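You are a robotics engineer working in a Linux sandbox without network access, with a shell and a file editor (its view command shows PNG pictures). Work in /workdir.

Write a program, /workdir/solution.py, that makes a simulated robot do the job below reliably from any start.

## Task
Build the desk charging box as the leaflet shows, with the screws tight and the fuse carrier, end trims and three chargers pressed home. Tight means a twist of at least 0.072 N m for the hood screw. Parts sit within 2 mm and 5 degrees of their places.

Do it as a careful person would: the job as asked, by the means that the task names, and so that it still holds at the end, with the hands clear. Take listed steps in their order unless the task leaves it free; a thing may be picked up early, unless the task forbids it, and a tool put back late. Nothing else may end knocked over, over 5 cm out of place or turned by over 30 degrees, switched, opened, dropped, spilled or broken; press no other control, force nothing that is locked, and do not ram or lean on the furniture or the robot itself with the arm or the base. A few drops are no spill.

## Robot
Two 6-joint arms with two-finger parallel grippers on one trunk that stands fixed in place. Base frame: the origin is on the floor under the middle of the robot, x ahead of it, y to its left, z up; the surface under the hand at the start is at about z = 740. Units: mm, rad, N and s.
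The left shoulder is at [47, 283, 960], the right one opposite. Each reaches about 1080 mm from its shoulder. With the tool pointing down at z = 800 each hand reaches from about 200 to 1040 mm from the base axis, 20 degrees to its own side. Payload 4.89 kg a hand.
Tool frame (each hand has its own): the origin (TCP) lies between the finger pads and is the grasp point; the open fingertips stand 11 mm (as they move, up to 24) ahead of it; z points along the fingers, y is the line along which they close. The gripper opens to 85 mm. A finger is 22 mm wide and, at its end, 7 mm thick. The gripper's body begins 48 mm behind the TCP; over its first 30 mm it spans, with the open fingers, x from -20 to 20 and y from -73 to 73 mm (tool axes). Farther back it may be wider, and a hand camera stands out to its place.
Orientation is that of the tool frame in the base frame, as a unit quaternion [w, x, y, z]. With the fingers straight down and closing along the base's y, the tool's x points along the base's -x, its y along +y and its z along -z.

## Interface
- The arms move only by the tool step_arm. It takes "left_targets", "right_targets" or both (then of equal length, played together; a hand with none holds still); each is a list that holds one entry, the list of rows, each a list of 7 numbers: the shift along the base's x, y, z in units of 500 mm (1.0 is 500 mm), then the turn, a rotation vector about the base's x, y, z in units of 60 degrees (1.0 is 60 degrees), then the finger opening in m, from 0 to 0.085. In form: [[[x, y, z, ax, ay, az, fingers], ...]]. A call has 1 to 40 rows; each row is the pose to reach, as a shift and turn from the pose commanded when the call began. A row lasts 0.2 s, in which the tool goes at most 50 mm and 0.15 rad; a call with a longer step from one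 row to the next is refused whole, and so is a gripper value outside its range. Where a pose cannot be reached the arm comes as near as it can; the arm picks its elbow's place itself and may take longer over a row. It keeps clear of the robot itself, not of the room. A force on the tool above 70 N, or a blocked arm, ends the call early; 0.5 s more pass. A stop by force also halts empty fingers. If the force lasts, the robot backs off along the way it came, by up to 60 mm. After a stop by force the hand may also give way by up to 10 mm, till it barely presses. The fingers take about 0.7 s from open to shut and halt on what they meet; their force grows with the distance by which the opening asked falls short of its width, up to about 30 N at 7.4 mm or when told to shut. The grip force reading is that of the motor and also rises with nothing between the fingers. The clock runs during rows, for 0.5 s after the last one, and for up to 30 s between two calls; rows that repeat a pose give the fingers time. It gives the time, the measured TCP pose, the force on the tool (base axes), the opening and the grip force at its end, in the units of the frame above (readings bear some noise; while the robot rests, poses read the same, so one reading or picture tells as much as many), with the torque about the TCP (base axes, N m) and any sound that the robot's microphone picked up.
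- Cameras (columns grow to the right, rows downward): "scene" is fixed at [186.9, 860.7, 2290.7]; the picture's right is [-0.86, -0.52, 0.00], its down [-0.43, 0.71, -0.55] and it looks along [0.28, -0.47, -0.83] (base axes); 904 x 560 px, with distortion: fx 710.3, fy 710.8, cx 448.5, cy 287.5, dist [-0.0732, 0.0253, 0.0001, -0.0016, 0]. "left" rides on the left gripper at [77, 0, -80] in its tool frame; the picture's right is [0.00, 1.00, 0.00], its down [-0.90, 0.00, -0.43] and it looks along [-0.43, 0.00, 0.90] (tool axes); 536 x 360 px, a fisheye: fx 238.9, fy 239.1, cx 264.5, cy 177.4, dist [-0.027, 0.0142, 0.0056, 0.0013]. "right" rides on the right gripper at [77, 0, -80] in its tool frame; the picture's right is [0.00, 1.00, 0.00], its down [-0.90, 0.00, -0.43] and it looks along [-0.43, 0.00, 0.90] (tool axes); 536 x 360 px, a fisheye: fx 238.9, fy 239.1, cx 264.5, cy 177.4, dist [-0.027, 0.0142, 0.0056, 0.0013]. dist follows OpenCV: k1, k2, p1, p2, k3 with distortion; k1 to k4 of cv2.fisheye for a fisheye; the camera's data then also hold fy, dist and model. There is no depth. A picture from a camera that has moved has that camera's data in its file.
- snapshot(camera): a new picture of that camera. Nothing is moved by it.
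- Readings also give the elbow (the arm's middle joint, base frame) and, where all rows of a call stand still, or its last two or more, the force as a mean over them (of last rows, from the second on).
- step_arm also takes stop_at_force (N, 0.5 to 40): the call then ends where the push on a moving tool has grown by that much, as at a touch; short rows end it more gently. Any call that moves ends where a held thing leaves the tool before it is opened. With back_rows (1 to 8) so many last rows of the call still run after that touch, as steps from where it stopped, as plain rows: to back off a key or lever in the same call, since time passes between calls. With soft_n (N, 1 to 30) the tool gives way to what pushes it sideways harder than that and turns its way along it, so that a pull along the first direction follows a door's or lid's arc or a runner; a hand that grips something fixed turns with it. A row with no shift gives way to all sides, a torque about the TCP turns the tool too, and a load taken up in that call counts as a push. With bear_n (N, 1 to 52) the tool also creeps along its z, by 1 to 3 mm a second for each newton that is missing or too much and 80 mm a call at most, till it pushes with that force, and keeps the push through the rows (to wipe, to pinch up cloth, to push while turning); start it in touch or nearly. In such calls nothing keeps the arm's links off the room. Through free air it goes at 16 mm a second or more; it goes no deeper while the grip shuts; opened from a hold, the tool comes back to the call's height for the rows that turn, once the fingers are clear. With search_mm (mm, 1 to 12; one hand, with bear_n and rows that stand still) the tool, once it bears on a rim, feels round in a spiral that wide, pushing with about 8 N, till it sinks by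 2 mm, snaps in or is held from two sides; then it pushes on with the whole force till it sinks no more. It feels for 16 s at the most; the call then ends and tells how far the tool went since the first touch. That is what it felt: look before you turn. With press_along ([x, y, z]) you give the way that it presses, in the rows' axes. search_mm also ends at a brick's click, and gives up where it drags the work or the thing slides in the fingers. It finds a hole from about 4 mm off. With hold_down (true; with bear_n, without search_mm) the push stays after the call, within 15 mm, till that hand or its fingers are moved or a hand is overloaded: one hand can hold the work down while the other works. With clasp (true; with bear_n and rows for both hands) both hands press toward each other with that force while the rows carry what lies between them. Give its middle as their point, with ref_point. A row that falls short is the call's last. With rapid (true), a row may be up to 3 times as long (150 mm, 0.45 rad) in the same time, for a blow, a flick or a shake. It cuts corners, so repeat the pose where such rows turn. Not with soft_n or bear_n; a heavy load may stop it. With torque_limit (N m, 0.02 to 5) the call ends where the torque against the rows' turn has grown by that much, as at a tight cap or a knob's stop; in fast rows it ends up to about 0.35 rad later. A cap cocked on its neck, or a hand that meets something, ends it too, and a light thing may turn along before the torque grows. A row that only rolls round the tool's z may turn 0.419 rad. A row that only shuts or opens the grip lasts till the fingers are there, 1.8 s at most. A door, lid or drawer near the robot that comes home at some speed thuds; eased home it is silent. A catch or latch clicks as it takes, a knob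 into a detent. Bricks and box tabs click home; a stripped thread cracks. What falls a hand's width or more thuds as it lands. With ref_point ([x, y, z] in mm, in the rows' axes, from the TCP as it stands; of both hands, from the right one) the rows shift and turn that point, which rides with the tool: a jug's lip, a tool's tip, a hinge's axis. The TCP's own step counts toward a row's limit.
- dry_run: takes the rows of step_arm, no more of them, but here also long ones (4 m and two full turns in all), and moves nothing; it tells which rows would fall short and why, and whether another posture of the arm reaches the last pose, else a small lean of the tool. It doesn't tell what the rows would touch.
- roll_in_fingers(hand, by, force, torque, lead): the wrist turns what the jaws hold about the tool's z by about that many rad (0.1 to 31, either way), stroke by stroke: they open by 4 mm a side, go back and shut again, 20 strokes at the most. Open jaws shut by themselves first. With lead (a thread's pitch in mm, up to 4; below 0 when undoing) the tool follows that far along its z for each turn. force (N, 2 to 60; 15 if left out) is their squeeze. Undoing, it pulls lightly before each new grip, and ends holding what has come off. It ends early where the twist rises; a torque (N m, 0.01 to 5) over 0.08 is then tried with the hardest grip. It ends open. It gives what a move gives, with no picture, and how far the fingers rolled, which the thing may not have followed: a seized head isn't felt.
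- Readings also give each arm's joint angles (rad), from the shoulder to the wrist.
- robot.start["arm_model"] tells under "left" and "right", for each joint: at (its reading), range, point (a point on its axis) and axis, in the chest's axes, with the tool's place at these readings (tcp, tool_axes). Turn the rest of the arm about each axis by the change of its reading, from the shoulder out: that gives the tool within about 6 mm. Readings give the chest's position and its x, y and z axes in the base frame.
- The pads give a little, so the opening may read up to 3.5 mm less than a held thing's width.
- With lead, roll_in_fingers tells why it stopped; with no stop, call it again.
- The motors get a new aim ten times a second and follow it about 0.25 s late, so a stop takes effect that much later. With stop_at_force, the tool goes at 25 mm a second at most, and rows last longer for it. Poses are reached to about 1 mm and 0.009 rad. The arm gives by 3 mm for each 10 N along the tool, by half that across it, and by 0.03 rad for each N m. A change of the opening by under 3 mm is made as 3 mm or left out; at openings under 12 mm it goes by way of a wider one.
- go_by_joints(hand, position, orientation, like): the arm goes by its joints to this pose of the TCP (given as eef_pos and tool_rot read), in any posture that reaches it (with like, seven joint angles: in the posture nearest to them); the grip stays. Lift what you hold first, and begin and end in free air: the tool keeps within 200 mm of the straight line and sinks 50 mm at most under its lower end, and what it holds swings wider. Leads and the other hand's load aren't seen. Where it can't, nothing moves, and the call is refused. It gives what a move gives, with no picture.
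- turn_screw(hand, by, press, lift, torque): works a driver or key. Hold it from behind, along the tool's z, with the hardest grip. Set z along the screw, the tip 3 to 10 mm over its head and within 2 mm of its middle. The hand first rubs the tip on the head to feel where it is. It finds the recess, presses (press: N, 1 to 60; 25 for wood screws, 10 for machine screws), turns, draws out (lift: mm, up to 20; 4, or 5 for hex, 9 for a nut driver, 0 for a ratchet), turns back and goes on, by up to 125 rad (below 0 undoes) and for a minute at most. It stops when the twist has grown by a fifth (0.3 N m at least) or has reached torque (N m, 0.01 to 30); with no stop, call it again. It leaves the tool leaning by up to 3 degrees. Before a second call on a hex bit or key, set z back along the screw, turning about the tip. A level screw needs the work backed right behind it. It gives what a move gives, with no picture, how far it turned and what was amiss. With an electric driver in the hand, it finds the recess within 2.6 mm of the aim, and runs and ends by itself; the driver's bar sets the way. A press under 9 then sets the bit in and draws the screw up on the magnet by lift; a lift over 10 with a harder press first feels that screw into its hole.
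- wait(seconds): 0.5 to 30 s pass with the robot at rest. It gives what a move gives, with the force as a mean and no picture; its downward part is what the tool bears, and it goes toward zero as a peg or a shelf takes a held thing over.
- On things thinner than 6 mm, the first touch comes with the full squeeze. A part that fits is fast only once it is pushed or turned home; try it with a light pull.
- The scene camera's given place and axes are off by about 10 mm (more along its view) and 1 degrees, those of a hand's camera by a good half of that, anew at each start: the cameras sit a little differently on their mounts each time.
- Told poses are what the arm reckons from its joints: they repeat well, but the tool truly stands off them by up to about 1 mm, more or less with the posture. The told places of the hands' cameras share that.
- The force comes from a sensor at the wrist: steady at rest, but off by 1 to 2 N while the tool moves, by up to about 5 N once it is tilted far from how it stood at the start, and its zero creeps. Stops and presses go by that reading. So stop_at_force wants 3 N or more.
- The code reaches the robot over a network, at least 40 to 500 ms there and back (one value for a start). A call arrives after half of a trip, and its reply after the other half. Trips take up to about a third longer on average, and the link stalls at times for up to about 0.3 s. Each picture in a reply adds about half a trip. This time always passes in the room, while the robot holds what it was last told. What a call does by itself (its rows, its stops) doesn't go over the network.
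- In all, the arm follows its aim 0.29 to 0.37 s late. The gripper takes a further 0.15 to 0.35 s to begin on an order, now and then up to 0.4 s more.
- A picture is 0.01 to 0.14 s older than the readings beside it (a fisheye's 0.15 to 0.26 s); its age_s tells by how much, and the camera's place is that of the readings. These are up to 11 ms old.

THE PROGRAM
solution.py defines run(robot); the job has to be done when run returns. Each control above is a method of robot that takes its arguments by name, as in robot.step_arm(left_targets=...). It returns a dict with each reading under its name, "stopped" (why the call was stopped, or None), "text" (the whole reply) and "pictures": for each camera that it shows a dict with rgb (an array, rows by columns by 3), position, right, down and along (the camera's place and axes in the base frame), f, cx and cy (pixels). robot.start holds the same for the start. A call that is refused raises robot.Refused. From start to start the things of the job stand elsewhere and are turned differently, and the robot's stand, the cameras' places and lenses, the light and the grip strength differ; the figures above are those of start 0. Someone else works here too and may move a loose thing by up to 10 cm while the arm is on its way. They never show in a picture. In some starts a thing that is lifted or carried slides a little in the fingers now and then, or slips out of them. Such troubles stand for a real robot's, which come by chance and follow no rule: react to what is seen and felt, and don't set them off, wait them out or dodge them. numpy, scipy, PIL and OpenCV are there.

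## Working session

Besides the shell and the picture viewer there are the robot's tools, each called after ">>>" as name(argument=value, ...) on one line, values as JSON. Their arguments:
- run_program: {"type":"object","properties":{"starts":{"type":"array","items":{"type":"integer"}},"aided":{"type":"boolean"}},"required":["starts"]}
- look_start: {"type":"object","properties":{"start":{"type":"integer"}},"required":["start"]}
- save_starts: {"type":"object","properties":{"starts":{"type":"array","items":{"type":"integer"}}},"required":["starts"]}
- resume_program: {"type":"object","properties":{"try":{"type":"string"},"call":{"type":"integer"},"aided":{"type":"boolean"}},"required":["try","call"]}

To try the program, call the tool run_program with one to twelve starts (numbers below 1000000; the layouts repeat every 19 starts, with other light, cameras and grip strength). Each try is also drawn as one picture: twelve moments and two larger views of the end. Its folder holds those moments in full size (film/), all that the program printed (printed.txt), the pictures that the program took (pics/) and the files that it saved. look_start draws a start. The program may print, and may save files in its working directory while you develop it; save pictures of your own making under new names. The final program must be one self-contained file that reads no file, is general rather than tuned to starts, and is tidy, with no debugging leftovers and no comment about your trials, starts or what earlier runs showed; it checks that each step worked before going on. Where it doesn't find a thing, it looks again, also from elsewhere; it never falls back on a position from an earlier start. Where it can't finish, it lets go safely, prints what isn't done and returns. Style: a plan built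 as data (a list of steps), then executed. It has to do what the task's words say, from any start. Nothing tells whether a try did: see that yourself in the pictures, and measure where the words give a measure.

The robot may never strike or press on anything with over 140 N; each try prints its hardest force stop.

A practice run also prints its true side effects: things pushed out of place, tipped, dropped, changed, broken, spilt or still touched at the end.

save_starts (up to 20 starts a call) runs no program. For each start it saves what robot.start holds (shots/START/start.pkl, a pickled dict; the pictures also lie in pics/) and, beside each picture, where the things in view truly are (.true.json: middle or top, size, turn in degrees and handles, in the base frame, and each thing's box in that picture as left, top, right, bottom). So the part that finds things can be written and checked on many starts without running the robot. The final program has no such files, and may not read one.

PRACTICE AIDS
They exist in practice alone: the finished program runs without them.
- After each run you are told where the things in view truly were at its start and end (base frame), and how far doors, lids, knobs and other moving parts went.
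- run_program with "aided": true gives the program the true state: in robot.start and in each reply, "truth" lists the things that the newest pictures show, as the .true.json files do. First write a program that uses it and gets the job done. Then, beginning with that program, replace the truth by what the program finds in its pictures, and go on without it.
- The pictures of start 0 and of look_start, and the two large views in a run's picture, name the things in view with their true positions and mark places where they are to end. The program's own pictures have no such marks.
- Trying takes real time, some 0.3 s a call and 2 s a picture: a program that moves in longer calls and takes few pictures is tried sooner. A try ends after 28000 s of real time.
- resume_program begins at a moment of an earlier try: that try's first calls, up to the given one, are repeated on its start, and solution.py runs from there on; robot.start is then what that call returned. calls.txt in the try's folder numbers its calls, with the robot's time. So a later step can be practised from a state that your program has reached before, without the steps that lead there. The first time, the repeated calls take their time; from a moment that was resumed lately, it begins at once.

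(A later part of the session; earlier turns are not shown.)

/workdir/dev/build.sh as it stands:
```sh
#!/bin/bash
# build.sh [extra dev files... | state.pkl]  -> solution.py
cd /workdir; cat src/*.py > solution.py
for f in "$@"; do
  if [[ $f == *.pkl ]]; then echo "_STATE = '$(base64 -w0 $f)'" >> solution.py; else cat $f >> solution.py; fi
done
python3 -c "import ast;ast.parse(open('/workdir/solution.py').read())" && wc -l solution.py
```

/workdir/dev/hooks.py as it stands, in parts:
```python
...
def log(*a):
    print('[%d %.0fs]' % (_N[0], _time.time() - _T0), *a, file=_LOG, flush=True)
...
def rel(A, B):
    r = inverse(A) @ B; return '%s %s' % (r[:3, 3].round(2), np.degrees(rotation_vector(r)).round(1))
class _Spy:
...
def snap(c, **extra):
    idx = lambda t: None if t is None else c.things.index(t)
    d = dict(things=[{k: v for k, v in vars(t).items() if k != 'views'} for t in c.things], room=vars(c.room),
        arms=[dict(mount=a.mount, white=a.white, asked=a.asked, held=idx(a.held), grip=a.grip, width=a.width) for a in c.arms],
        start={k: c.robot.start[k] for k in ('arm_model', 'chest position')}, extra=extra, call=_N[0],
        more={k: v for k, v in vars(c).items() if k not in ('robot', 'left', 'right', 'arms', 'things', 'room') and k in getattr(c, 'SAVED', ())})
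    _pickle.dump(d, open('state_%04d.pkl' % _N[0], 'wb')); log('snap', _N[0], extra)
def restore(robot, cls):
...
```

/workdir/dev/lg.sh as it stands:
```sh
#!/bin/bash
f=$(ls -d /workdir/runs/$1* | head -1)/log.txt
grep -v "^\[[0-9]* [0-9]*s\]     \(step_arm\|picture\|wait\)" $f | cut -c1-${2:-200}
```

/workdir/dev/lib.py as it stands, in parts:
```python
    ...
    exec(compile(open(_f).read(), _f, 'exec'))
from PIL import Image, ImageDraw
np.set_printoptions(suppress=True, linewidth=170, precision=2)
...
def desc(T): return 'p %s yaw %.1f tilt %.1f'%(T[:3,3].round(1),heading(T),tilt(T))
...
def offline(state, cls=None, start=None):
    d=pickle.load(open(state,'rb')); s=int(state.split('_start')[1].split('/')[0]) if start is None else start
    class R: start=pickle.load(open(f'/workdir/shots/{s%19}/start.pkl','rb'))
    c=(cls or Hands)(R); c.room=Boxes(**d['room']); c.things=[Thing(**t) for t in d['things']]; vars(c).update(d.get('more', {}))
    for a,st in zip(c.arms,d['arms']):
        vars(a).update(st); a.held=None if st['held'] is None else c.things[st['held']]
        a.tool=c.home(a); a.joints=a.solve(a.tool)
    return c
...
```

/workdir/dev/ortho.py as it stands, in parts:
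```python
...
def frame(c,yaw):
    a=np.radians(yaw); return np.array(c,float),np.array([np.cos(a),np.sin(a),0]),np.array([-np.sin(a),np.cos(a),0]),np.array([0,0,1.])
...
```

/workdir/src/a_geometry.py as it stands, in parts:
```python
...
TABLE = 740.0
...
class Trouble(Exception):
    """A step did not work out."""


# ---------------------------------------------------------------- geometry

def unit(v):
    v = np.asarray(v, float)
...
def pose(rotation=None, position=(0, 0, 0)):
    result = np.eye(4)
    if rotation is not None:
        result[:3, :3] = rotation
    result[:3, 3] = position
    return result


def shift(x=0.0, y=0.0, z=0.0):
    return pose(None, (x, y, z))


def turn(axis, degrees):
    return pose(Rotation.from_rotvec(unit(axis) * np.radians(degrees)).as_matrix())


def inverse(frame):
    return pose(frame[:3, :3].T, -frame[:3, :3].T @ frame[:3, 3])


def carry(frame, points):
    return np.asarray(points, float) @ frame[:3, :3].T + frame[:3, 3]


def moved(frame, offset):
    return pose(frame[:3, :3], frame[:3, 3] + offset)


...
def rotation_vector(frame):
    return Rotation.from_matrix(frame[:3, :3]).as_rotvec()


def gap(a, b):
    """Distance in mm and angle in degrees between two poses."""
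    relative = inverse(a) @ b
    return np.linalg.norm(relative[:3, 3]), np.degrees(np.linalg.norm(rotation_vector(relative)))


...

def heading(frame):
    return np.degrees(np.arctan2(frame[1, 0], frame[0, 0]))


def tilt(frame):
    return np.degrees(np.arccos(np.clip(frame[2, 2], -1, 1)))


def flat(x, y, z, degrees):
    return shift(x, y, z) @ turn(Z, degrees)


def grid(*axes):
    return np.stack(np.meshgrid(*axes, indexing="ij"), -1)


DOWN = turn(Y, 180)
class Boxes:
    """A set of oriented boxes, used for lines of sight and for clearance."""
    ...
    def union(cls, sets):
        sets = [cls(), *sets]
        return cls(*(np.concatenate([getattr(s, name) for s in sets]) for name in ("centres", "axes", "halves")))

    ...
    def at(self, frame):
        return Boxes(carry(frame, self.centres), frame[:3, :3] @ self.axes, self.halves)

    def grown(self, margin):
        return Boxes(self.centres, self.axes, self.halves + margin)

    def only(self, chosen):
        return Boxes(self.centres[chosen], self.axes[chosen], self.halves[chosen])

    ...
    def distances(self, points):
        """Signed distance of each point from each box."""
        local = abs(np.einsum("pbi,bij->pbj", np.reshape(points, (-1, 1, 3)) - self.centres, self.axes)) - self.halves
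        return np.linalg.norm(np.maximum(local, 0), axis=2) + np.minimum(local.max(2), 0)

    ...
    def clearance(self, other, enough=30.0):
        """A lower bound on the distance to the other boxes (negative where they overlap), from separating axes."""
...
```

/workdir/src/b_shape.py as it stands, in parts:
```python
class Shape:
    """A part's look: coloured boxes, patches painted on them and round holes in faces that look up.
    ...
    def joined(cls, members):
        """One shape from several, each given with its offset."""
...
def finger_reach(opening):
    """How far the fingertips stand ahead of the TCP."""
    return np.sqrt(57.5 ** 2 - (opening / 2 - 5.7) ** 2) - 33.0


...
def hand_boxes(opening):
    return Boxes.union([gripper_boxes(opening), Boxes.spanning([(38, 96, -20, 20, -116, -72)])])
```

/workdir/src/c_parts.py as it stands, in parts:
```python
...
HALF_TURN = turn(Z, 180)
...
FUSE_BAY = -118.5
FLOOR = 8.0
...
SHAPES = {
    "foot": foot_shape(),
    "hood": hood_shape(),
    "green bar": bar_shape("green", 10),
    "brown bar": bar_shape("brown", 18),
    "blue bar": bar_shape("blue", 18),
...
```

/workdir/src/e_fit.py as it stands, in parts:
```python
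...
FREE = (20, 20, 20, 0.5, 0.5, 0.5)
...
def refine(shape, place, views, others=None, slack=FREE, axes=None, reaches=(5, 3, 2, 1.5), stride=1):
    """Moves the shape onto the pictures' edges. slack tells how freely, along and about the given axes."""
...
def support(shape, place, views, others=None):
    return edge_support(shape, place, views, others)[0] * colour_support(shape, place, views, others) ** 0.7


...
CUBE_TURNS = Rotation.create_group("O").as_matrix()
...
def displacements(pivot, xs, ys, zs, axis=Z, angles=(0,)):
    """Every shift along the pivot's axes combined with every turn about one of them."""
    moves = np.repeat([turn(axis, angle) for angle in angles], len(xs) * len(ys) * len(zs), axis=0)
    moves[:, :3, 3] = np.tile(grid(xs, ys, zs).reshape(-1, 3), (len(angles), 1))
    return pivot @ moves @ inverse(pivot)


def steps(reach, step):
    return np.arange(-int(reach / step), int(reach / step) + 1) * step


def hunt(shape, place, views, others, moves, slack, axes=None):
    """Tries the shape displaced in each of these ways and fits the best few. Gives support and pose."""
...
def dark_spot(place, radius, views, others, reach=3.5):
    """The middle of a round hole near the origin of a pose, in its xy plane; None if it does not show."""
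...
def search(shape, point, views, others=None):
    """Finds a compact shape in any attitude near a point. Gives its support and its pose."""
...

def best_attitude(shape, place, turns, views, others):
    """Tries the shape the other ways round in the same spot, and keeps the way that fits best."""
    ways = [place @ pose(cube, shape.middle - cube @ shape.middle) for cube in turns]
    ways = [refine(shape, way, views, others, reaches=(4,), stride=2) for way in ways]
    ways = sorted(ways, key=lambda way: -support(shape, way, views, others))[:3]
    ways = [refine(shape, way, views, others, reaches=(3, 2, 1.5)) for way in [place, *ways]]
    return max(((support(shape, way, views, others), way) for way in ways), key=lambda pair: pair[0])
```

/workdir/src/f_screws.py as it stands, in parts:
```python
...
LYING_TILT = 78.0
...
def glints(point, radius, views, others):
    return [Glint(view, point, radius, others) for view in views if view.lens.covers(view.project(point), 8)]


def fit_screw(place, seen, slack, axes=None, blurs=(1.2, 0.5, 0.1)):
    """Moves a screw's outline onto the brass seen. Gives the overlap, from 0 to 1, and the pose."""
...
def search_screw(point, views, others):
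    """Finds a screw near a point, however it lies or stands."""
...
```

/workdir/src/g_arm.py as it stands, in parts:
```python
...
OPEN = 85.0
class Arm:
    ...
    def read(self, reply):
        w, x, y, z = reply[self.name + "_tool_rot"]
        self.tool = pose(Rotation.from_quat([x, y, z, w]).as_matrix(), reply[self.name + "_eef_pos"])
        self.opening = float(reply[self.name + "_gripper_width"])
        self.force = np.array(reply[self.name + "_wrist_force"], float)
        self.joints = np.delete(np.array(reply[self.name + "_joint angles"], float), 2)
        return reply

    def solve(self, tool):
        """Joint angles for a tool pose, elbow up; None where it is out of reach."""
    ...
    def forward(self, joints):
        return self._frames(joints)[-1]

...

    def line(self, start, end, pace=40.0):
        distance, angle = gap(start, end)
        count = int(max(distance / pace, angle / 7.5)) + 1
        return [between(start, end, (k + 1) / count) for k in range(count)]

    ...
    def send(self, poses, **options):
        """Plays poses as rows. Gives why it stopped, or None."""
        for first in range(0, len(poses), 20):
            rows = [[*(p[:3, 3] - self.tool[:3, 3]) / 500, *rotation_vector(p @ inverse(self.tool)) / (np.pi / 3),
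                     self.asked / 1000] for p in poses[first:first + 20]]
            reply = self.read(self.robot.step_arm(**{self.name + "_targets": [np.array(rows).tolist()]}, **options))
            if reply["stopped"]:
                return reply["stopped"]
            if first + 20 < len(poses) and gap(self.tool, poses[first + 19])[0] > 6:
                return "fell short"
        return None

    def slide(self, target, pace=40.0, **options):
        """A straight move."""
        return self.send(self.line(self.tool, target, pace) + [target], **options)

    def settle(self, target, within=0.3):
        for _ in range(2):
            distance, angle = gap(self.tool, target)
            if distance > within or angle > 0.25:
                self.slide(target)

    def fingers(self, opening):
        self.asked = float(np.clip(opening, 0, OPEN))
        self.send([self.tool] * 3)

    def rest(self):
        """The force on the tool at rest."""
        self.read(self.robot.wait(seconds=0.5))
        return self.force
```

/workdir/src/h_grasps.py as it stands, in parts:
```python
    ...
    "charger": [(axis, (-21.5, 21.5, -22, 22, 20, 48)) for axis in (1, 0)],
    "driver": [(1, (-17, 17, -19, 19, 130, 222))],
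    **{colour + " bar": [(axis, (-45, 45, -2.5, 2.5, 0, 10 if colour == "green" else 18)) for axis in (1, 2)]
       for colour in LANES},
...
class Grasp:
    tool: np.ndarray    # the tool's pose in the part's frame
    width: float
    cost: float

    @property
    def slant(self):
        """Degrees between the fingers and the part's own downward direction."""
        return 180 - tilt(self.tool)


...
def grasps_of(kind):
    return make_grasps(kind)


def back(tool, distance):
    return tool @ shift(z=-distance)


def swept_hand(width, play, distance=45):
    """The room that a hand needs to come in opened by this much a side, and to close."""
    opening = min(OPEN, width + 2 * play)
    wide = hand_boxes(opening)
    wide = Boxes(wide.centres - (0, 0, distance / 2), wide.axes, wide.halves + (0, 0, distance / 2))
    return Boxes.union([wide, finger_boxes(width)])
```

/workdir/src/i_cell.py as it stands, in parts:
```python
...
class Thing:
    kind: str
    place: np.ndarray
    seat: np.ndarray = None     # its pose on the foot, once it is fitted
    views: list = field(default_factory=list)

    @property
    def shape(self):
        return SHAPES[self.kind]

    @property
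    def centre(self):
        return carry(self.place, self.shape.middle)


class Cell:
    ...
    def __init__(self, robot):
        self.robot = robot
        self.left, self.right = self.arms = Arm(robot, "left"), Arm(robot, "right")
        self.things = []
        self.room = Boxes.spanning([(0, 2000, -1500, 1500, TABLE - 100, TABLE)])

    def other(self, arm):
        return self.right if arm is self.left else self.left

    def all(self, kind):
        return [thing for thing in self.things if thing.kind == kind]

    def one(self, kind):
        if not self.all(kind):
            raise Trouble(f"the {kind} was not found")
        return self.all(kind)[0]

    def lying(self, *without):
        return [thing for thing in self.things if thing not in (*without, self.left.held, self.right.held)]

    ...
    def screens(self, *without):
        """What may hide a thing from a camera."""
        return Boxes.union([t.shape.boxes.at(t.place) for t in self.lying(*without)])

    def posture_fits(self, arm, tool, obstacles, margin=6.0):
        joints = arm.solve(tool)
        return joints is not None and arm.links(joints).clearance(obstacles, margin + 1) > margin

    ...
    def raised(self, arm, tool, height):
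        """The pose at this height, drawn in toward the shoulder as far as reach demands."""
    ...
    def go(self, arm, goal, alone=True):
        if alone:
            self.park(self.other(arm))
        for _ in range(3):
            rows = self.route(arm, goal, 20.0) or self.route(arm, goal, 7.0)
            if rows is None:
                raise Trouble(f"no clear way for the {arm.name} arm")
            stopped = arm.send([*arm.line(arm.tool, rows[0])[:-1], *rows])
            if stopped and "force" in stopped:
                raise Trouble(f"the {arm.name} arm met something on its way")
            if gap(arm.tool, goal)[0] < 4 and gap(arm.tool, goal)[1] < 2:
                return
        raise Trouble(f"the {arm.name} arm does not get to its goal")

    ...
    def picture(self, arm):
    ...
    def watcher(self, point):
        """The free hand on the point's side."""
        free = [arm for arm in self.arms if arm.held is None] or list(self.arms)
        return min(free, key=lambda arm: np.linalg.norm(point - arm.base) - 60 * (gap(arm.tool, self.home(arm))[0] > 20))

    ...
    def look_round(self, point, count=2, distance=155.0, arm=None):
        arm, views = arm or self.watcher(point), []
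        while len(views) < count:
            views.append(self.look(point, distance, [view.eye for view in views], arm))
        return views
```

```bash
cd /workdir; python3 - <<'E'
p='src/e_fit.py'; s=open(p).read()
old=s[s.index("def best_attitude("):]
new='''def best_attitude(shape, place, turns, views, others):
    """Tries the shape the other ways round in the same spot, and keeps the way that fits best; upright wins a tie."""
    def merit(way):
        return support(shape, way, views, others) * (1.04 if tilt(way) < 80 else 1)

    ways = [place @ pose(cube, shape.middle - cube @ shape.middle) for cube in turns]
    ways = [refine(shape, way, views, others, reaches=(4,), stride=2) for way in ways]
    ways = sorted(ways, key=merit)[-3:]
    best = max((refine(shape, way, views, others, reaches=(3, 2, 1.5)) for way in [place, *ways]), key=merit)
    return support(shape, best, views, others), best
'''
s=s.replace(old,new); open(p,'w').write(s)

p='src/a_geometry.py'; s=open(p).read()
s=s.replace('''def heading(frame):''','''def about(pivot, motion):
    """A motion given in the pivot's frame, as a motion in the base frame."""
    return pivot @ motion @ inverse(pivot)


def heading(frame):''')
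open(p,'w').write(s)

p='src/g_arm.py'; s=open(p).read()
s=s.replace('''        self.joints = np.delete(''','''        self.text = reply.get("text", "")
        self.joints = np.delete(''')
s=s.replace('''            if reply["stopped"]:
                return''','''            if self.held is not None and not self.holds(self.width):
                raise self.lose()
            if reply["stopped"]:
                return''')
s=s.replace('''    def line(self, start''','''    def holds(self, width):
        return max(width - 4.5, 0.8) < self.opening < width + 2.5

    def lose(self):
        """Notes that the thing has left the fingers hereabouts."""
        thing, self.held = self.held, None
        thing.place, thing.views, thing.lost = self.tool @ inverse(self.grip), [], True
        return Trouble(f"the {thing.kind} left the fingers")

    def line(self, start''')
s=s.replace('''    def rest(self):
        """The force on the tool at rest."""
        self.read(self.robot.wait(seconds=0.5))
        return self.force
''','''    def rest(self):
        """The force on the tool at rest."""
        self.read(self.robot.wait(seconds=0.5))
        return self.force

    def feel(self, target, pace=2.0):
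        """Goes toward the target until the tool touches something. Tells whether it did."""
        return self.slide(target, pace, stop_at_force=5) is not None

    def bear(self, force, poses=None):
        """Pushes straight down with this force, standing still or on the way through these poses."""
        return self.send(poses or [self.tool] * 10, bear_n=force, press_along=[0, 0, -1])
''')
open(p,'w').write(s)

p='src/h_grasps.py'; s=open(p).read()
s=s.replace('''    "driver": [(1, (-17, 17, -19, 19, 130, 222))],
''','''    "driver": [(axis, (-21, 21, -21, 21, 125, 225.7)) for axis in (0, 1)],
''')
s=s.replace('''    cost: float

    @property''','''    cost: float
    grounded: bool = False  # the fingertips go down to the surface

    @property''')
s=s.replace('''def back(tool, distance):''','''HEAD, SHANK, SCREW_LENGTH, HEAD_HELD_FROM = 8.8, 4.1, 16.4, 11.8


def head_grasps():
    """From above a screw, with its head off the middle of the pads so that they keep clear of the hood's pin."""
    return [Grasp(turn(Z, roll) @ shift(3.5, 0, HEAD_HELD_FROM + finger_reach(HEAD)) @ flip @ DOWN, HEAD,
                  0.1 * (roll % 180 != 90) + 0.1 * (flip is HALF_TURN))
            for roll in range(0, 360, 30) for flip in (np.eye(4), HALF_TURN)]


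def screw_grasps(place):
    """Ways to take a screw that does not stand on its tip."""
    if tilt(place) > 155:
        return [Grasp(turn(Z, roll) @ shift(z=7 - finger_reach(SHANK)), SHANK, 0.0) for roll in range(0, 360, 30)]
    level = flat(*place[:3, 3], np.degrees(np.arctan2(place[1, 2], place[0, 2])))
    run, rise = np.sin(np.radians(tilt(place))), np.cos(np.radians(tilt(place)))
    lies_flat = abs(tilt(place) - LYING_TILT) < 8
    ways = [(shift(5.5 * run - 11, 0, -0.2 if lies_flat else 3 * rise - 2), SHANK, 0.0, lies_flat)]
    ways += [(shift(14 * run + along, 0, 14 * rise - 2.3), HEAD, 0.5, False) for along in (0, -8, 8)]
    if lies_flat:
        ways += [(shift(8.3, aside, -0.2) @ turn(Z, 90), SCREW_LENGTH, 1 + abs(aside) / 30, True) for aside in (0, -8.5, 8.5)]
    return [Grasp(inverse(place) @ level @ tips @ shift(z=finger_reach(width)) @ flip @ DOWN, width,
                  cost + 0.2 * (flip is not HALF_TURN), grounded)
            for tips, width, cost, grounded in ways for flip in (np.eye(4), HALF_TURN)]


def back(tool, distance):''')
open(p,'w').write(s)

p='src/i_cell.py'; s=open(p).read()
s=s.replace('''    views: list = field(default_factory=list)
''','''    views: list = field(default_factory=list)
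    lost: bool = False
''')
s=s.replace("if thing not in (*without, self.left.held, self.right.held)]","if thing not in (*without, self.left.held, self.right.held) and not thing.lost]")
open(p,'w').write(s)

p='src/f_screws.py'; s=open(p).read()
s+='''

def level_screw(place):
    """The same screw with its own y axis level."""
    axis = place[:3, 2]
    yaw = np.degrees(np.arctan2(axis[1], axis[0]))
    return flat(*place[:3, 3], yaw) @ turn(Y, tilt(place))
'''
open(p,'w').write(s)
E
cat > src/k_hands.py <<'E'


# ---------------------------------------------------------------- taking, handing over and setting down

IN_FINGERS = (4, 0.2, 4, 0.01, 0.1, 0.01)
ATTITUDES = np.array([pose(rotation) for rotation in Rotation.random(1500, random_state=0).as_matrix()])


@dataclass(eq=False)
class Pick:
    arm: Arm
    grasp: Grasp
    play: float                 # how far each finger stands off while the hand is open
    cost: float
    target: np.ndarray = None   # where the thing is to be set down


def awkwardness(arm, tool):
    joints = arm.solve(tool)
    return (180 - tilt(tool)) / 90 + 0.05 * abs(joints[5]) + 0.3 * (abs(joints[5]) > 2.7) + max(0.0, 0.4 - joints[2])


def cheapest(picks):
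    return sorted((pick for pick in picks if pick), key=lambda pick: pick.cost)


class Hands(Eyes):
    """Picks things up, passes them from hand to hand and sets them down."""

    def pick_with(self, arm, grasp, place, obstacles):
        """The way to take a thing that lies at this place with this grasp, or None."""
        tool = place @ grasp.tool
        if tilt(tool) < 105 or not all(self.posture_fits(arm, way, obstacles) for way in (tool, back(tool, 35))):
            return None
        for play in (7.0, 4.5, 3.0):
            room = swept_hand(grasp.width, play).at(moved(tool, grasp.grounded * 1.5 * Z)).clearance(obstacles, 5)
            if room > 1.5:
                return Pick(arm, grasp, play, grasp.cost + awkwardness(arm, tool) + (7 - play) / 12 + (5 - room) / 12)
        return None

    def hold_with(self, arm, grasp, target, obstacles):
        """The way to set a thing down at the target with this grasp, or None."""
        tool = target @ grasp.tool
        ways = tool, moved(tool, 45 * Z), back(tool, 35)
        if tilt(tool) < 105 or not all(self.posture_fits(arm, way, obstacles) for way in ways):
            return None
        for play in (4.0, 2.5):
            if swept_hand(grasp.width, play).at(tool).clearance(obstacles, 5) > 1.2:
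                return Pick(arm, grasp, play, grasp.cost + awkwardness(arm, tool) + (4 - play) / 10, target)
        return None

    def picks(self, thing, obstacles=None):
        obstacles = obstacles or self.obstacles(thing)
        if thing.kind == "screw":
            grasps = head_grasps() if tilt(thing.place) < 30 else screw_grasps(thing.place)
        else:
            grasps = grasps_of(thing.kind)
        return cheapest(self.pick_with(arm, grasp, thing.place, obstacles) for arm in self.arms for grasp in grasps)

    def holds(self, thing, ways):
        """Of these pairs of grasp and target, those that a hand can manage."""
        obstacles = self.obstacles(thing)
        return cheapest(self.hold_with(arm, grasp, target, obstacles) for arm in self.arms for grasp, target in ways)

    def close_on(self, thing, pick):
        arm, grasp = pick.arm, pick.grasp
        tool = thing.place @ grasp.tool
        nearest = carry(inverse(tool) @ thing.place, thing.shape.bulk.corners())[..., 2].min()
        near = back(tool, min(max(0.0, finger_reach(grasp.width) - nearest) + 6, gap(arm.tool, tool)[0]))
        stopped = arm.slide(near)
        if not stopped:
            arm.settle(near, 0.6)
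            stopped = arm.slide(back(tool, -3.0 * grasp.grounded), pace=2 if grasp.width < 10 else 5, stop_at_force=6)
        if stopped and gap(arm.tool, tool)[0] > 3:
            self.back_out(arm, 45)
            raise Trouble(f"the fingers met something on their way to the {thing.kind}")
        if not stopped:
            arm.settle(tool, 0.7)
        off = (inverse(tool) @ arm.tool)[:3, 3]
        arm.fingers(0)
        if not arm.holds(grasp.width):
            arm.fingers(grasp.width + 2 * pick.play)
            self.back_out(arm, 45)
            raise Trouble(f"the fingers did not close on the {thing.kind}")
        arm.held, arm.grip, arm.width = thing, grasp.tool @ shift(off[0], 0, off[2]), grasp.width
        thing.seat = None

    def take(self, thing, pick):
        arm = pick.arm
        log("take", thing.kind, arm.name, pick.grasp.width, desc(pick.grasp.tool), pick.play)
        arm.asked = min(OPEN, pick.grasp.width + 2 * pick.play)
        tool, obstacles = thing.place @ pick.grasp.tool, self.obstacles(thing)
        ways = (35,) if thing.kind == "screw" else (65, 50, 35)
        self.go(arm, next(back(tool, d) for d in ways if d == 35 or self.posture_fits(arm, back(tool, d), obstacles)))
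        self.confirm(thing, self.picture(arm))
        self.close_on(thing, pick)
        self.lift(arm, 35)
        self.check_hold(arm)

    def lift(self, arm, height):
        joints = self.raised(arm, arm.tool, arm.tool[2, 3] + height)
        if joints is not None:
            arm.slide(arm.forward(joints), pace=15)

    def check_hold(self, arm, view=None):
        """Makes sure that the thing is still in the fingers, and finds how it sits there."""
        thing, view = arm.held, view or self.picture(arm)
        place = view.tool @ inverse(arm.grip)
        if thing.kind == "screw":
            seen = glints(carry(place, (0, 0, 8)), 14, [view], None)
            score, place = fit_screw(place, seen, (2, 0.2, 0.3, 0.01, 0.02, 0.01), view.tool)
        else:
            pads = view.tool @ shift(z=finger_reach(arm.width) - 10)
            moves = displacements(pads, steps(9, 1.5), [0], steps(9, 1.5) + 3, Y, steps(12, 4))
            score, place = hunt(thing.shape, place, [view], None, moves, IN_FINGERS, view.tool)
        log("  in hand %.2f" % score, rel(view.tool @ inverse(arm.grip), place))
        if score > 0.3:
            arm.grip = inverse(place) @ view.tool

    def let_go(self, arm, play):
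        thing, arm.held = arm.held, None
        thing.place, thing.views = arm.tool @ inverse(arm.grip), []
        arm.fingers(arm.width + 2 * play)
        self.back_out(arm, 40)

    def back_out(self, arm, distance):
        for way in (distance, 0.75 * distance, 0.5 * distance):
            if arm.solve(back(arm.tool, way)) is not None:
                return arm.slide(back(arm.tool, way), pace=20)
        return self.lift(arm, distance)

    # ---- from hand to hand

    def meeting(self, thing, giver, grasp, taker):
        """A pose of the thing at which both hands can hold it, or None."""
        held, wanted = grasp.tool, taker.grasp.tool
        giving = Boxes.union([hand_boxes(grasp.width), swept_hand(grasp.width, 4)]).at(held)
        if giving.clearance(swept_hand(taker.grasp.width, 5).at(wanted), 5) < 2:
            return None
        obstacles, trials = self.obstacles(thing), []
        pointing = np.array([(ATTITUDES @ tool)[:, :3, 2] for tool in (held, wanted)])
        facing = (pointing[0] - pointing[1])[:, 1] * giver.sign
        for attitude, x in itertools.product(ATTITUDES[(pointing[..., 2].max(0) < 0.42) & (facing > -0.2)], (480, 600)):
            place = moved(attitude, (x, 0, 1000)) @ shift(*-thing.shape.middle)
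            tools = (giver, place @ held), (taker.arm, place @ wanted)
            postures = [arm.solve(tool) for arm, tool in tools]
            if all(joints is not None for joints in postures):
                cost = sum(((180 - tilt(tool)) / 90) ** 2 + 0.3 * (joints[4] - np.pi / 2) ** 2 + 0.03 * joints[5] ** 2
                           for (_, tool), joints in zip(tools, postures))
                trials.append((cost, place, tools, postures))
        for _, place, tools, postures in sorted(trials, key=lambda trial: trial[0])[:60]:
            links = [arm.links(joints) for (arm, _), joints in zip(tools, postures)]
            hands = [hand_boxes(OPEN).at(tool) for _, tool in tools]
            if (links[0].clearance(links[1], 60) > 45
                    and all(a.clearance(b, 30) > 20 for a, b in zip(links, hands[::-1]))
                    and Boxes.union([*hands, thing.shape.bulk.at(place)]).clearance(obstacles) > 25
                    and all(self.posture_fits(arm, back(tool, d), obstacles, 20) for arm, tool in tools for d in (0, 80))):
                return place
        return None

    def hand_over(self, giver, taker, place):
        thing, arm = giver.held, taker.arm
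        log("hand over to", taker.grasp.width, desc(taker.grasp.tool), "at", desc(place))
        self.go(giver, place @ giver.grip)
        self.check_hold(giver)
        thing.place = giver.tool @ inverse(giver.grip)
        arm.asked = min(OPEN, taker.grasp.width + 10)
        tool, views = thing.place @ taker.grasp.tool, []
        roll = -50 * np.sign(arm.solve(tool)[5] + 1e-6)
        for way in (back(tool, 60) @ turn(Z, roll), back(tool, 60), back(tool, 25))[:3 if thing.kind == "screw" else 2]:
            try:
                self.go(arm, way, alone=False)
            except NoWay:
                continue
            views.append(self.picture(arm))
        score, seen = self.adjust(thing, views, None, (3, 3, 3, 0.03, 0.03, 0.03))
        log("  taker sees %.2f" % score, rel(thing.place, seen))
        if score < 0.3 or gap(arm.tool, tool)[0] > 70:
            raise Trouble(f"the other hand does not get at the {thing.kind}")
        thing.place = seen
        self.close_on(thing, Pick(arm, taker.grasp, 5.0, 0.0))
        giver.held = None
        giver.fingers(giver.width + 8)
        self.back_out(giver, 70)
        self.check_hold(arm)

    # ---- getting a thing into the right hold

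    def fetch(self, thing, ways):
        """Gets the thing into a hand by one of these pairs of grasp and target. Gives that hold."""
        for _ in range(4):
            self.examine(thing)
            holds, obstacles = self.holds(thing, ways), self.obstacles(thing)
            if not holds:
                raise Trouble(f"no hand has room to set the {thing.kind} in its place")
            direct = [(self.pick_with(hold.arm, hold.grasp, thing.place, obstacles), hold) for hold in holds]
            direct = [(pick, hold) for pick, hold in direct if pick]
            if direct:
                pick, hold = min(direct, key=lambda pair: pair[0].cost + pair[1].cost)
                self.take(thing, pick)
                return hold
            picks = self.picks(thing)
            pairs = [(pick, hold) for pick in picks[:80] for hold in holds[:60] if pick.arm is not hold.arm]
            for pick, hold in sorted(pairs, key=lambda pair: pair[0].cost + pair[1].cost)[:1500]:
                place = self.meeting(thing, pick.arm, pick.grasp, hold)
                if place is not None:
                    self.take(thing, pick)
                    self.hand_over(pick.arm, hold, place)
                    return hold
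            self.free_up(thing, picks)
        raise Trouble(f"the {thing.kind} cannot be got into a useful hold")

    def free_up(self, thing, picks):
        """Moves the thing to a free spot or, where no finger gets at it, moves a part that is in the way."""
        if not picks:
            near = sorted((other for other in self.lying(thing) if other.seat is None and other.kind in PARTS),
                          key=lambda other: other.shape.bulk.at(other.place).distances(thing.centre).min())[:3]
            blocker = next((other for other in near if self.picks(thing, self.obstacles(thing, other))), None)
            if blocker is None:
                raise Trouble(f"the fingers do not get at the {thing.kind}")
            self.examine(blocker)
            thing, picks = blocker, self.picks(blocker)
        for pick in picks[:12]:
            if self.parking(thing, pick.arm, pick.grasp):
                self.take(thing, pick)
                return self.set_aside(pick.arm)
        raise Trouble(f"there is no way to move the {thing.kind} aside")

    def parking(self, thing, arm, grasp):
        """A hold that lays the thing on a free part of the table, upright if that can be, or None."""
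        obstacles = self.obstacles(thing)
        standing = obstacles.only(obstacles.corners()[..., 2].max(1) > TABLE + 1)
        spots = grid(np.arange(self.front + 70, 900, 30), np.arange(-540, 541, 30), [TABLE + 10]).reshape(-1, 3)
        room = standing.distances(spots).min(1)
        handy = np.linalg.norm(spots - (560, -300 * arm.sign, TABLE), axis=1) + 4 * np.maximum(0, 110 - room)
        spots = spots[room > 65][np.argsort(handy[room > 65])]
        if thing.kind == "screw":
            rests = [DOWN @ inverse(grasp.tool) if abs(grasp.slant - 90) < 45 else turn(Y, 120)]
        else:
            rests = sorted(map(pose, CUBE_TURNS), key=lambda rest: 30 * (tilt(rest) > 1) - tilt(rest @ grasp.tool))
            rests = [rest for rest in rests if tilt(rest @ grasp.tool) > 115
                     and abs(rest[2, :3]) @ (thing.shape.high - thing.shape.low) < 60]
        for rest, spot, yaw in itertools.product(rests[:8], spots[:40:2], (0, 90, -90, 180)):
            target = turn(Z, yaw - heading(rest @ grasp.tool @ inverse(DOWN))) @ pose(rest[:3, :3])
            corners = thing.shape.bulk.at(target).corners().reshape(-1, 3)
            target[:3, 3] = (*(spot - corners.mean(0))[:2], TABLE + 1.5 * grasp.grounded - corners[:, 2].min())
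            if thing.shape.bulk.at(target).clearance(standing, 40) > 35:
                hold = self.hold_with(arm, grasp, target, obstacles)
                if hold:
                    return hold
        return None

    def set_aside(self, arm):
        thing = arm.held
        hold = self.parking(thing, arm, Grasp(arm.grip, arm.width, 0.0, thing.kind == "screw"))
        if hold is None:
            raise Trouble(f"there is no free spot for the {thing.kind}")
        log("set aside", thing.kind, desc(hold.target))
        tool = hold.target @ arm.grip
        self.go(arm, moved(tool, 30 * Z))
        arm.feel(moved(tool, -8 * Z), pace=4)
        self.let_go(arm, hold.play)
E
cat > src/j_eyes.py <<'E'


# ---------------------------------------------------------------- measuring things

ON_TABLE = (5, 5, 0.1, 0.0005, 0.0005, 0.05)
TRUSTED = {"screw": 0.7}


def trusted(kind):
    """The support from which a thing counts as seen."""
    return TRUSTED.get(kind, 0.4)


@functools.cache
def assembly(members):
    return Shape.joined([(SHAPES[kind], offset) for kind, offset in members])


class Eyes(Cell):
    """Measures things from close by."""

    def fitted(self):
        return [thing for thing in self.things if thing.seat is not None]

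    def place_box(self, place):
        self.one("foot").place = place
        for thing in self.fitted():
            thing.place = place @ thing.seat

    def measure_box(self, views, others=None):
        """Fits the foot and all that is on it to the views. Tells whether they show it about where it was."""
        foot = self.one("foot")
        members = [(thing.kind, tuple(thing.seat[:3, 3])) for thing in self.fitted() if thing.kind != "screw"]
        shape = assembly((("foot", (0, 0, 0)), *members))
        along = np.clip(carry(inverse(foot.place), np.mean([view.tool[:3, 3] for view in views], axis=0))[0], -140, 140)
        moves = displacements(foot.place @ shift(along), steps(9, 1.5), steps(9, 1.5), [0], Z, steps(2, 2))
        others = Boxes.union([others or Boxes(), self.screens(foot, *self.fitted())])
        score, place = hunt(shape, foot.place, views, others, moves, ON_TABLE)
        log("  box %.2f" % score, rel(foot.place, place))
        if score > trusted("foot"):
            self.place_box(place)
        return score > trusted("foot")

    def adjust(self, thing, views, others, slack, reach=6.0):
        """Support and pose of a thing that lies within a few mm of where it is thought to be."""
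        if thing.kind == "screw":
            return fit_screw(thing.place, glints(thing.centre, 14, views, others), slack, blurs=(2, 1.2, 0.5, 0.1))
        moves = displacements(shift(*thing.centre), *[steps(min(reach, 2 * free), 1.5) for free in slack[:3]])
        return hunt(thing.shape, thing.place, views, others, moves, slack)

    def recognise(self, kind, place, views, others):
        """Support and pose of a thing of this kind near the place, in whatever attitude."""
        shape = SHAPES[kind]
        if kind == "screw":
            score, place = search_screw(carry(place, shape.middle), views, others)
            return score, level_screw(place)
        moves = displacements(shift(*carry(place, shape.middle)), steps(9, 1.5), steps(9, 1.5), [0], Z, steps(2, 2))
        found = hunt(shape, place, views, others, moves, FREE if shape.radius < 50 else (5, 5, 2, 0.02, 0.02, 0.1))
        if shape.radius > 50:
            return found
        searched = search(shape, carry(found[1] if found[0] > 0.3 else place, shape.middle), views, others)
        return found if found[0] > 1.05 * searched[0] else searched

    def examine(self, thing):
        """Finds out exactly how a thing lies, and where it went if it is no longer there."""
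        arm = self.watcher(thing.centre)
        thing.views = self.look_round(thing.centre, 2, 125 if thing.kind == "screw" else 155, arm)
        score, place = self.recognise(thing.kind, thing.place, thing.views, self.screens(thing))
        log("examine", thing.kind, "%.2f" % score, desc(place))
        if score < trusted(thing.kind):
            raise Trouble(f"the {thing.kind} is not there")
        thing.place = place

    def confirm(self, thing, view):
        """Checks from the hand that is about to take a thing that it is still there."""
        others = self.screens(thing)
        score, place = self.adjust(thing, [view], others, (2, 2, 0.5, 0.01, 0.01, 0.05))
        log("  confirm %.2f" % score, rel(thing.place, place))
        if score < 0.6 * trusted(thing.kind):
            raise Trouble(f"the {thing.kind} has been moved")
        thing.place = place
E
cat > src/m_fitter.py <<'E'


# ---------------------------------------------------------------- putting parts in their places

HOOD_TOP = FLOOR + 39
SCREW_STARTED, SCREW_HOME = 6.3, 12.0   # depths of a screw's tip under the hood's top


class Fitter(Hands):
    """Sets parts on the foot, presses them home and drives the screws."""

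    def seat_place(self, seat, mate, view, carried):
        """Where a seat is, going by the whole box and then by the part that takes the new one."""
        if not self.measure_box([view], carried):
            raise Trouble("the box is not where it was")
        if mate is None:
            return self.one("foot").place @ seat
        others = Boxes.union([self.screens(mate), carried])
        place = refine(mate.shape, mate.place, [view], others, (1, 1, 0.1, 0.001, 0.001, 0.01), reaches=(2, 1.5))
        log("  mate", rel(mate.place, place))
        return place @ inverse(mate.seat) @ seat

    def aim(self, arm, seat, mate, height):
        """Brings the held part to this height over its seat. Gives the tool's pose for the seat."""
        for attempt in range(4):
            view = self.picture(arm)
            self.check_hold(arm, view)
            carried = arm.held.shape.boxes.at(view.tool @ inverse(arm.grip))
            goal = self.seat_place(seat, mate, view, carried) @ arm.grip
            distance, angle = gap(arm.tool, moved(goal, height * Z))
            if distance > 0.5 or angle > 0.3:
                arm.slide(moved(goal, height * Z), pace=10)
                arm.settle(moved(goal, height * Z), 0.4)
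            if attempt and distance < 1.5:
                break
        return goal

    def lower(self, arm, goal, stiff):
        """Lowers the held part until it rests; a push fit is pushed in. Gives how far it stands above its seat."""
        arm.feel(moved(goal, -4 * Z))
        log("  touch", (arm.tool - goal)[:3, 3].round(1))
        for force in (8, 16, 24, 32) if stiff else (8,):
            arm.bear(force)
            log("  bear", force, (arm.tool - goal)[:3, 3].round(1), arm.force)
        return arm.tool[2, 3] - goal[2, 3]

    def fit(self, thing, seat, mate, depth, stiff):
        foot = self.one("foot")
        ways = [(grasp, foot.place @ seat @ twin) for grasp in grasps_of(thing.kind) if grasp.slant < 31
                for twin in thing.shape.twins]
        hold = self.fetch(thing, ways)
        arm, turned = hold.arm, inverse(foot.place) @ hold.target
        self.go(arm, moved(hold.target @ arm.grip, (depth + 22) * Z))
        goal = self.aim(arm, turned, mate, depth + 3)
        self.lower(arm, goal, stiff)
        self.let_go(arm, hold.play)
        thing.seat = seat

    def press(self, thing, force, spot=(0, 0)):
        """Presses on a part's top with the shut fingers. Gives how far the top stands above where it belongs."""
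        top = self.one("foot").place @ thing.seat @ shift(*spot, thing.shape.high[2])
        ways = [Grasp(turn(Z, yaw) @ shift(z=finger_reach(0)) @ DOWN, 0.0, 0.0) for yaw in range(0, 360, 90)]
        holds = cheapest(self.hold_with(arm, way, moved(top, 2 * Z), self.obstacles(thing)) for arm in self.arms for way in ways)
        if not holds:
            raise Trouble(f"no hand gets at the {thing.kind} to press it")
        arm, tool = holds[0].arm, top @ holds[0].grasp.tool
        arm.asked = 0.0
        self.go(arm, moved(tool, 25 * Z))
        arm.feel(moved(tool, -3 * Z), pace=3)
        log("  press touch", (arm.tool - tool)[:3, 3].round(1))
        arm.send([arm.tool] * 15, bear_n=force)
        height = arm.tool[2, 3] - tool[2, 3]
        log("  pressed", (arm.tool - tool)[:3, 3].round(1), arm.force)
        self.back_out(arm, 40)
        return height

    # ---- screws

    def find_hole(self, hole, views, others):
        spot = dark_spot(hole, 2.8, views, others)
        log("  hole", None if spot is None else (spot - hole[:3, 3]).round(1))
        return hole if spot is None else pose(hole[:3, :3], spot)

    def start_screw(self, screw, seat):
        """Stands a screw in its hole, far enough in for it to stay upright."""
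        foot, mouth = self.one("foot"), shift(*seat[:2, 3], HOOD_TOP)
        outward = turn(Z, 90 * np.sign(seat[1, 3]))
        ways = [(grasp, foot.place @ mouth @ shift(z=-8.3) @ outward @ turn(Z, -np.degrees(np.arctan2(*grasp.tool[1::-1, 3]))))
                for grasp in head_grasps()]
        arm = self.fetch(screw, ways)
        arm, attitude = arm.arm, pose((inverse(foot.place) @ arm.target)[:3, :3])

        def tool_for(point):
            return moved(foot.place @ attitude, point - foot.place[:3, 3]) @ arm.grip

        def look():
            view = self.picture(arm)
            self.check_hold(arm, view)
            return [view], screw.shape.boxes.at(view.tool @ inverse(arm.grip)).grown(0.5)

        self.go(arm, tool_for(carry(foot.place @ mouth, 14 * Z)))
        views, carried = look()
        if not self.measure_box(views, carried):
            raise Trouble("the box is not where it was")
        hole = self.find_hole(foot.place @ mouth, views, carried)
        beside = carry(hole, (0, 7.5 * np.sign(seat[1, 3]), 0))
        arm.slide(tool_for(beside + 5 * Z), pace=10)
        if not arm.feel(tool_for(beside - 4 * Z), pace=1):
            raise Trouble("the screw's tip does not find the hood")
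        log("  probe", (arm.tool - tool_for(beside))[:3, 3].round(1))
        arm.grip = shift(z=(arm.tool - tool_for(beside))[2, 3]) @ arm.grip
        for _ in range(4):
            arm.slide(moved(arm.tool, 5 * Z), pace=5)
            arm.slide(tool_for(carry(hole, 7 * Z)), pace=5)
            hole = self.find_hole(hole, *look())
            goal = tool_for(hole[:3, 3])
            arm.slide(moved(goal, 2 * Z), pace=5)
            arm.settle(moved(goal, 2 * Z))
            arm.feel(moved(goal, -11 * Z), pace=1)
            log("  touch", (arm.tool - goal)[:3, 3].round(1))
            for _ in range(3):
                if not 1.5 < goal[2, 3] - arm.tool[2, 3] < SCREW_STARTED + 1:
                    break
                axis = arm.tool @ inverse(arm.grip)
                arm.bear(5, [about(axis, turn(Z, a)) @ arm.tool for a in (0, 0, 0, 8, 16, 24, 16, 8, 0, -8, -16, -24, -16, -8, 0, 0)])
                log("  wiggled", (arm.tool - goal)[:3, 3].round(1), arm.force)
            if goal[2, 3] - arm.tool[2, 3] > SCREW_STARTED:
                self.let_go(arm, 3.0)
                screw.seat = mouth @ shift(z=-8.3)
                return
        raise Trouble("the screw does not go into its hole")
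E
cat >> src/c_parts.py <<'E'
PARTS = [kind for kind in SHAPES if kind not in ("foot", "driver", "stand", "rack")]
E
python3 - <<'E'
p='/workdir/src/a_geometry.py'; s=open(p).read()
s=s.replace('''    """A step did not work out."""
''','''    """A step did not work out."""


class NoWay(Trouble):
    """An arm has no clear way to its goal."""
''');open(p,'w').write(s)
p='/workdir/src/i_cell.py'; s=open(p).read()
s=s.replace('raise Trouble(f"no clear way for','raise NoWay(f"no clear way for').replace("        self.things = []\n","        self.things = []\n        self.front = 450.0\n");open(p,'w').write(s)
p='/workdir/dev/lib.py'; s=open(p).read()
s=s.replace("from PIL import","log=print\ndef rel(A, B):\n    r = inverse(A) @ B; return '%s %s' % (r[:3, 3].round(2), np.degrees(rotation_vector(r)).round(1))\nfrom PIL import").replace("(cls or Hands)(R)","(cls or Fitter)(R)");open(p,'w').write(s)
E
cat > dev/e2.py <<'E'

def screws(robot): return [(t['centre'], t.get('tilt')) for t in robot.truth if 'screw' in t['name'] and 'driver' not in t['name']]
def run(robot):
    robot = _Spy(robot); c = restore(robot, Fitter); c.front = 400
    try:
        hood, rack, foot = c.one('hood'), c.one('rack'), c.one('foot')
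        for t in c.fitted(): t.seat = shift(*t.seat[:3, 3].round(1))
        c.one('fuse carrier').seat = shift(FUSE_BAY, 0, 21.7)
        S = [Thing('screw', flat(651, -459, 744, 125) @ turn(Y, 78) @ shift(z=-8))] + [Thing('screw', rack.place @ shift(0, y, 0)) for y in (51, 17, -17)]
        c.things += S
        for s, (x, y) in zip(S, ((178, 15), (178, -15), (-160, 15), (-160, -15))):
            c.start_screw(s, shift(x, y, 35)); c.picture(c.right); log('DONE', screws(robot)); snap(c)
    except Exception:
        log(_tb.format_exc()); print(_tb.format_exc()[-600:])
    snap(c)
E
cat > /tmp/a.py <<'E'
exec(open('dev/lib.py').read())
c=offline('runs/010_start0/state_0400.pkl'); c.front=400
print([(t.kind,None if t.seat is None else t.seat[:3,3]) for t in c.things])
screw=Thing('screw', flat(651, -459, 744, 125) @ turn(Y, 78) @ shift(z=-8)); c.things.append(screw); print(screw.place[:3,3])
foot=c.one('foot'); seat=shift(178,15,35); mouth=shift(178,15,HOOD_TOP); outward=turn(Z,90)
ways = [(grasp, foot.place @ mouth @ shift(z=-8.3) @ outward @ turn(Z, -np.degrees(np.arctan2(*grasp.tool[1::-1, 3])))) for grasp in head_grasps()]
t=time.time(); holds=c.holds(screw,ways); picks=c.picks(screw); print(len(holds),[(p.arm.name,p.grasp.width,round(p.cost,2)) for p in picks],time.time()-t)
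pairs = [(pick, hold) for pick in picks[:80] for hold in holds[:60] if pick.arm is not hold.arm]
for pick, hold in sorted(pairs, key=lambda pair: pair[0].cost + pair[1].cost):
    place = c.meeting(screw, pick.arm, pick.grasp, hold)
    if place is not None: print(pick.grasp.width,desc(hold.grasp.tool),desc(place),time.time()-t); break
for p in picks: h=c.parking(screw,p.arm,p.grasp); print(h and desc(h.target),end='; ')
E
python3 /tmp/a.py
```

```text
[('foot', None), ('hood', array([ 9., -0.,  8.])), ('green bar', array([34.,  0.,  8.])), ('brown bar', array([ 34. , -12.5,   8. ])), ('blue bar', array([34. , 12.5,  8. ])), ('switch', array([-70.,  -0.,   8.])), ('socket', array([-18.,  -0.,   8.])), ('socket', array([34.,  0.,  8.])), ('usb', array([138.,  -0.,   8.])), ('socket', array([86.,  0.,  8.])), ('fuse block', array([-118.5,    0. ,    8. ])), ('fuse carrier', array([-118.5,    0. ,   20. ])), ('trim', None), ('trim', None), ('charger', None), ('charger', None), ('charger', None), ('driver', None), ('stand', None), ('rack', None)]
[ 655.49 -465.41  742.34]
48 [('right', 16.4, np.float64(1.45)), ('right', 16.4, np.float64(1.72))] 0.09828591346740723
p [ 530.  -309.8  743.6] yaw 90.0 tilt 78.0; p [ 530.  -290.2  743.6] yaw -90.0 tilt 78.0; 
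```

```bash
cd /workdir; dev/build.sh dev/hooks.py dev/e2.py runs/010_start0/state_0400.pkl
```

```text
1948 solution.py
```

>>> resume_program(try="010_start0", call=400, aided=true)

```text
start 0: the program ran to its end; ended at 696 s after 34 calls; force stops 0; side effects: none; picture: runs/019_start0/film.png
truly, at the start (base frame, mm): charging box foot middle [672.0, 4.0, 762.0], turned -94.0 degrees; green busbar middle [797.0, -15.0, 767.0], turned -90.0 degrees; brown busbar middle [833.0, -15.0, 771.0], turned -90.0 degrees; blue busbar middle [869.0, -15.0, 771.0], turned -90.0 degrees; fuse block middle [685.0, 438.0, 761.0], turned -110.0 degrees; switch module middle [744.0, 365.0, 774.0], turned -91.0 degrees; socket module middle [676.0, 358.0, 772.0], turned -128.0 degrees; socket module middle [924.0, 361.0, 772.0], turned -175.0 degrees; socket module middle [918.0, 203.0, 768.0], turned -79.0 degrees; usb module middle [769.0, 297.0, 772.0], turned 105.0 degrees; window hood middle [933.0, -15.0, 775.0], turned -90.0 degrees; fuse carrier middle [797.0, 226.0, 756.0], turned -87.0 degrees; hood screw middle [651.0, -459.0, 743.0], turned 125.0 degrees; end trim middle [746.0, -302.0, 758.0], turned 0.0 degrees; end trim middle [746.0, -397.0, 758.0], turned 0.0 degrees; cube charger middle [826.0, -295.0, 778.0], turned -90.0 degrees
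truly, at the end (base frame, mm): charging box foot middle [672.0, 4.0, 762.0], turned -94.0 degrees; switch module middle [678.0, 74.0, 770.0], turned -94.0 degrees; socket module middle [674.0, 23.0, 768.0], turned -94.0 degrees; socket module middle [670.0, -30.0, 768.0], turned -94.0 degrees; socket module middle [666.0, -81.0, 768.0], turned -94.0 degrees; usb module middle [663.0, -133.0, 768.0], turned 86.0 degrees; window hood middle [672.0, -6.0, 771.0], turned -94.0 degrees; fuse carrier middle [682.0, 123.0, 776.0], turned 85.0 degrees; hood screw middle [690.0, -282.0, 760.0], turned -90.0 degrees; hood screw middle [689.0, -316.0, 760.0], turned -90.0 degrees; hood screw middle [534.0, -294.0, 743.0], turned -113.0 degrees; end trim middle [746.0, -302.0, 758.0], turned 0.0 degrees; end trim middle [746.0, -397.0, 758.0], turned 0.0 degrees; cube charger middle [826.0, -295.0, 778.0], turned -90.0 degrees; cube charger middle [826.0, -363.0, 778.0], turned -90.0 degrees; cube charger middle [825.0, -431.0, 778.0], turned -90.0 degrees
truly, parts that move: way bar (green end pushed in: it drives in; red: o slides from -5 (shut) to 5 (open) mm: 5 at the start, 5 to 5 on the way, 5 at the end
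 1944, in run
    c.start_screw(s, shift(x, y, 35)); c.picture(c.right); log('DONE', screws(robot)); snap(c)
    ~~~~~~~~~~~~~^^^^^^^^^^^^^^^^^^^^
  File "solution.py", line 1839, in start_screw
    arm = self.fetch(screw, ways)
  File "solution.py", line 1694, in fetch
    self.take(thing, pick)
    ~~~~~~~~~^^^^^^^^^^^^^
  File "solution.py", line 1583, in take
    self.close_on(thing, pick)
    ~~~~~~~~~~~~~^^^^^^^^^^^^^
  File "solution.py", line 1571, in close_on
    raise Trouble(f"the fingers did not close on the {thing.kind}")
<run_path>.Trouble: the fingers did not close on the screw
```

```bash
cd /workdir; dev/lg.sh 019
```

```text
[405 8s] examine screw 0.97 [ 659.3 -459.3  742.3] y177.1 t77.4
[405 8s] take screw right 8.8 [-21.7  -0.   18.8] y-0.0 t102.6 7.0
[408 12s]   confirm 0.94 [-0.18  0.57 -0.19] [ 0.9 -0.  -0.2]
[413 17s]   in hand 0.87 [-0.25  0.17  0.62] [0.1 0.9 0. ]
[413 17s] set aside screw [ 539.8 -300.   743.6] y-180.0 t78.3
[422 28s] examine screw 0.97 [ 540.5 -300.5  742.3] y-179.5 t76.7
[422 29s] take screw right 4.1 [-24.8  -0.    0.1] y-0.0 t103.3 7.0
[425 32s]   confirm 0.95 [0.09 0.15 0.05] [-0.2 -0.1  0. ]
[434 41s] Traceback (most recent call last):
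  File "solution.py", line 1944, in run
    c.start_screw(s, shift(x, y, 35)); c.picture(c.right); log('DONE', screws(robot)); snap(c)
    ~~~~~~~~~~~~~^^^^^^^^^^^^^^^^^^^^
  File "solution.py", line 1839, in start_screw
    arm = self.fetch(screw, ways)
  File "solution.py", line 1694, in fetch
    self.take(thing, pick)
    ~~~~~~~~~^^^^^^^^^^^^^
  File "solution.py", line 1583, in take
    self.close_on(thing, pick)
    ~~~~~~~~~~~~~^^^^^^^^^^^^^
  File "solution.py", line 1571, in close_on
    raise Trouble(f"the fingers did not close on the {thing.kind}")
<run_path>.Trouble: the fingers did not close on the screw

[434 41s] snap 434 {}
```

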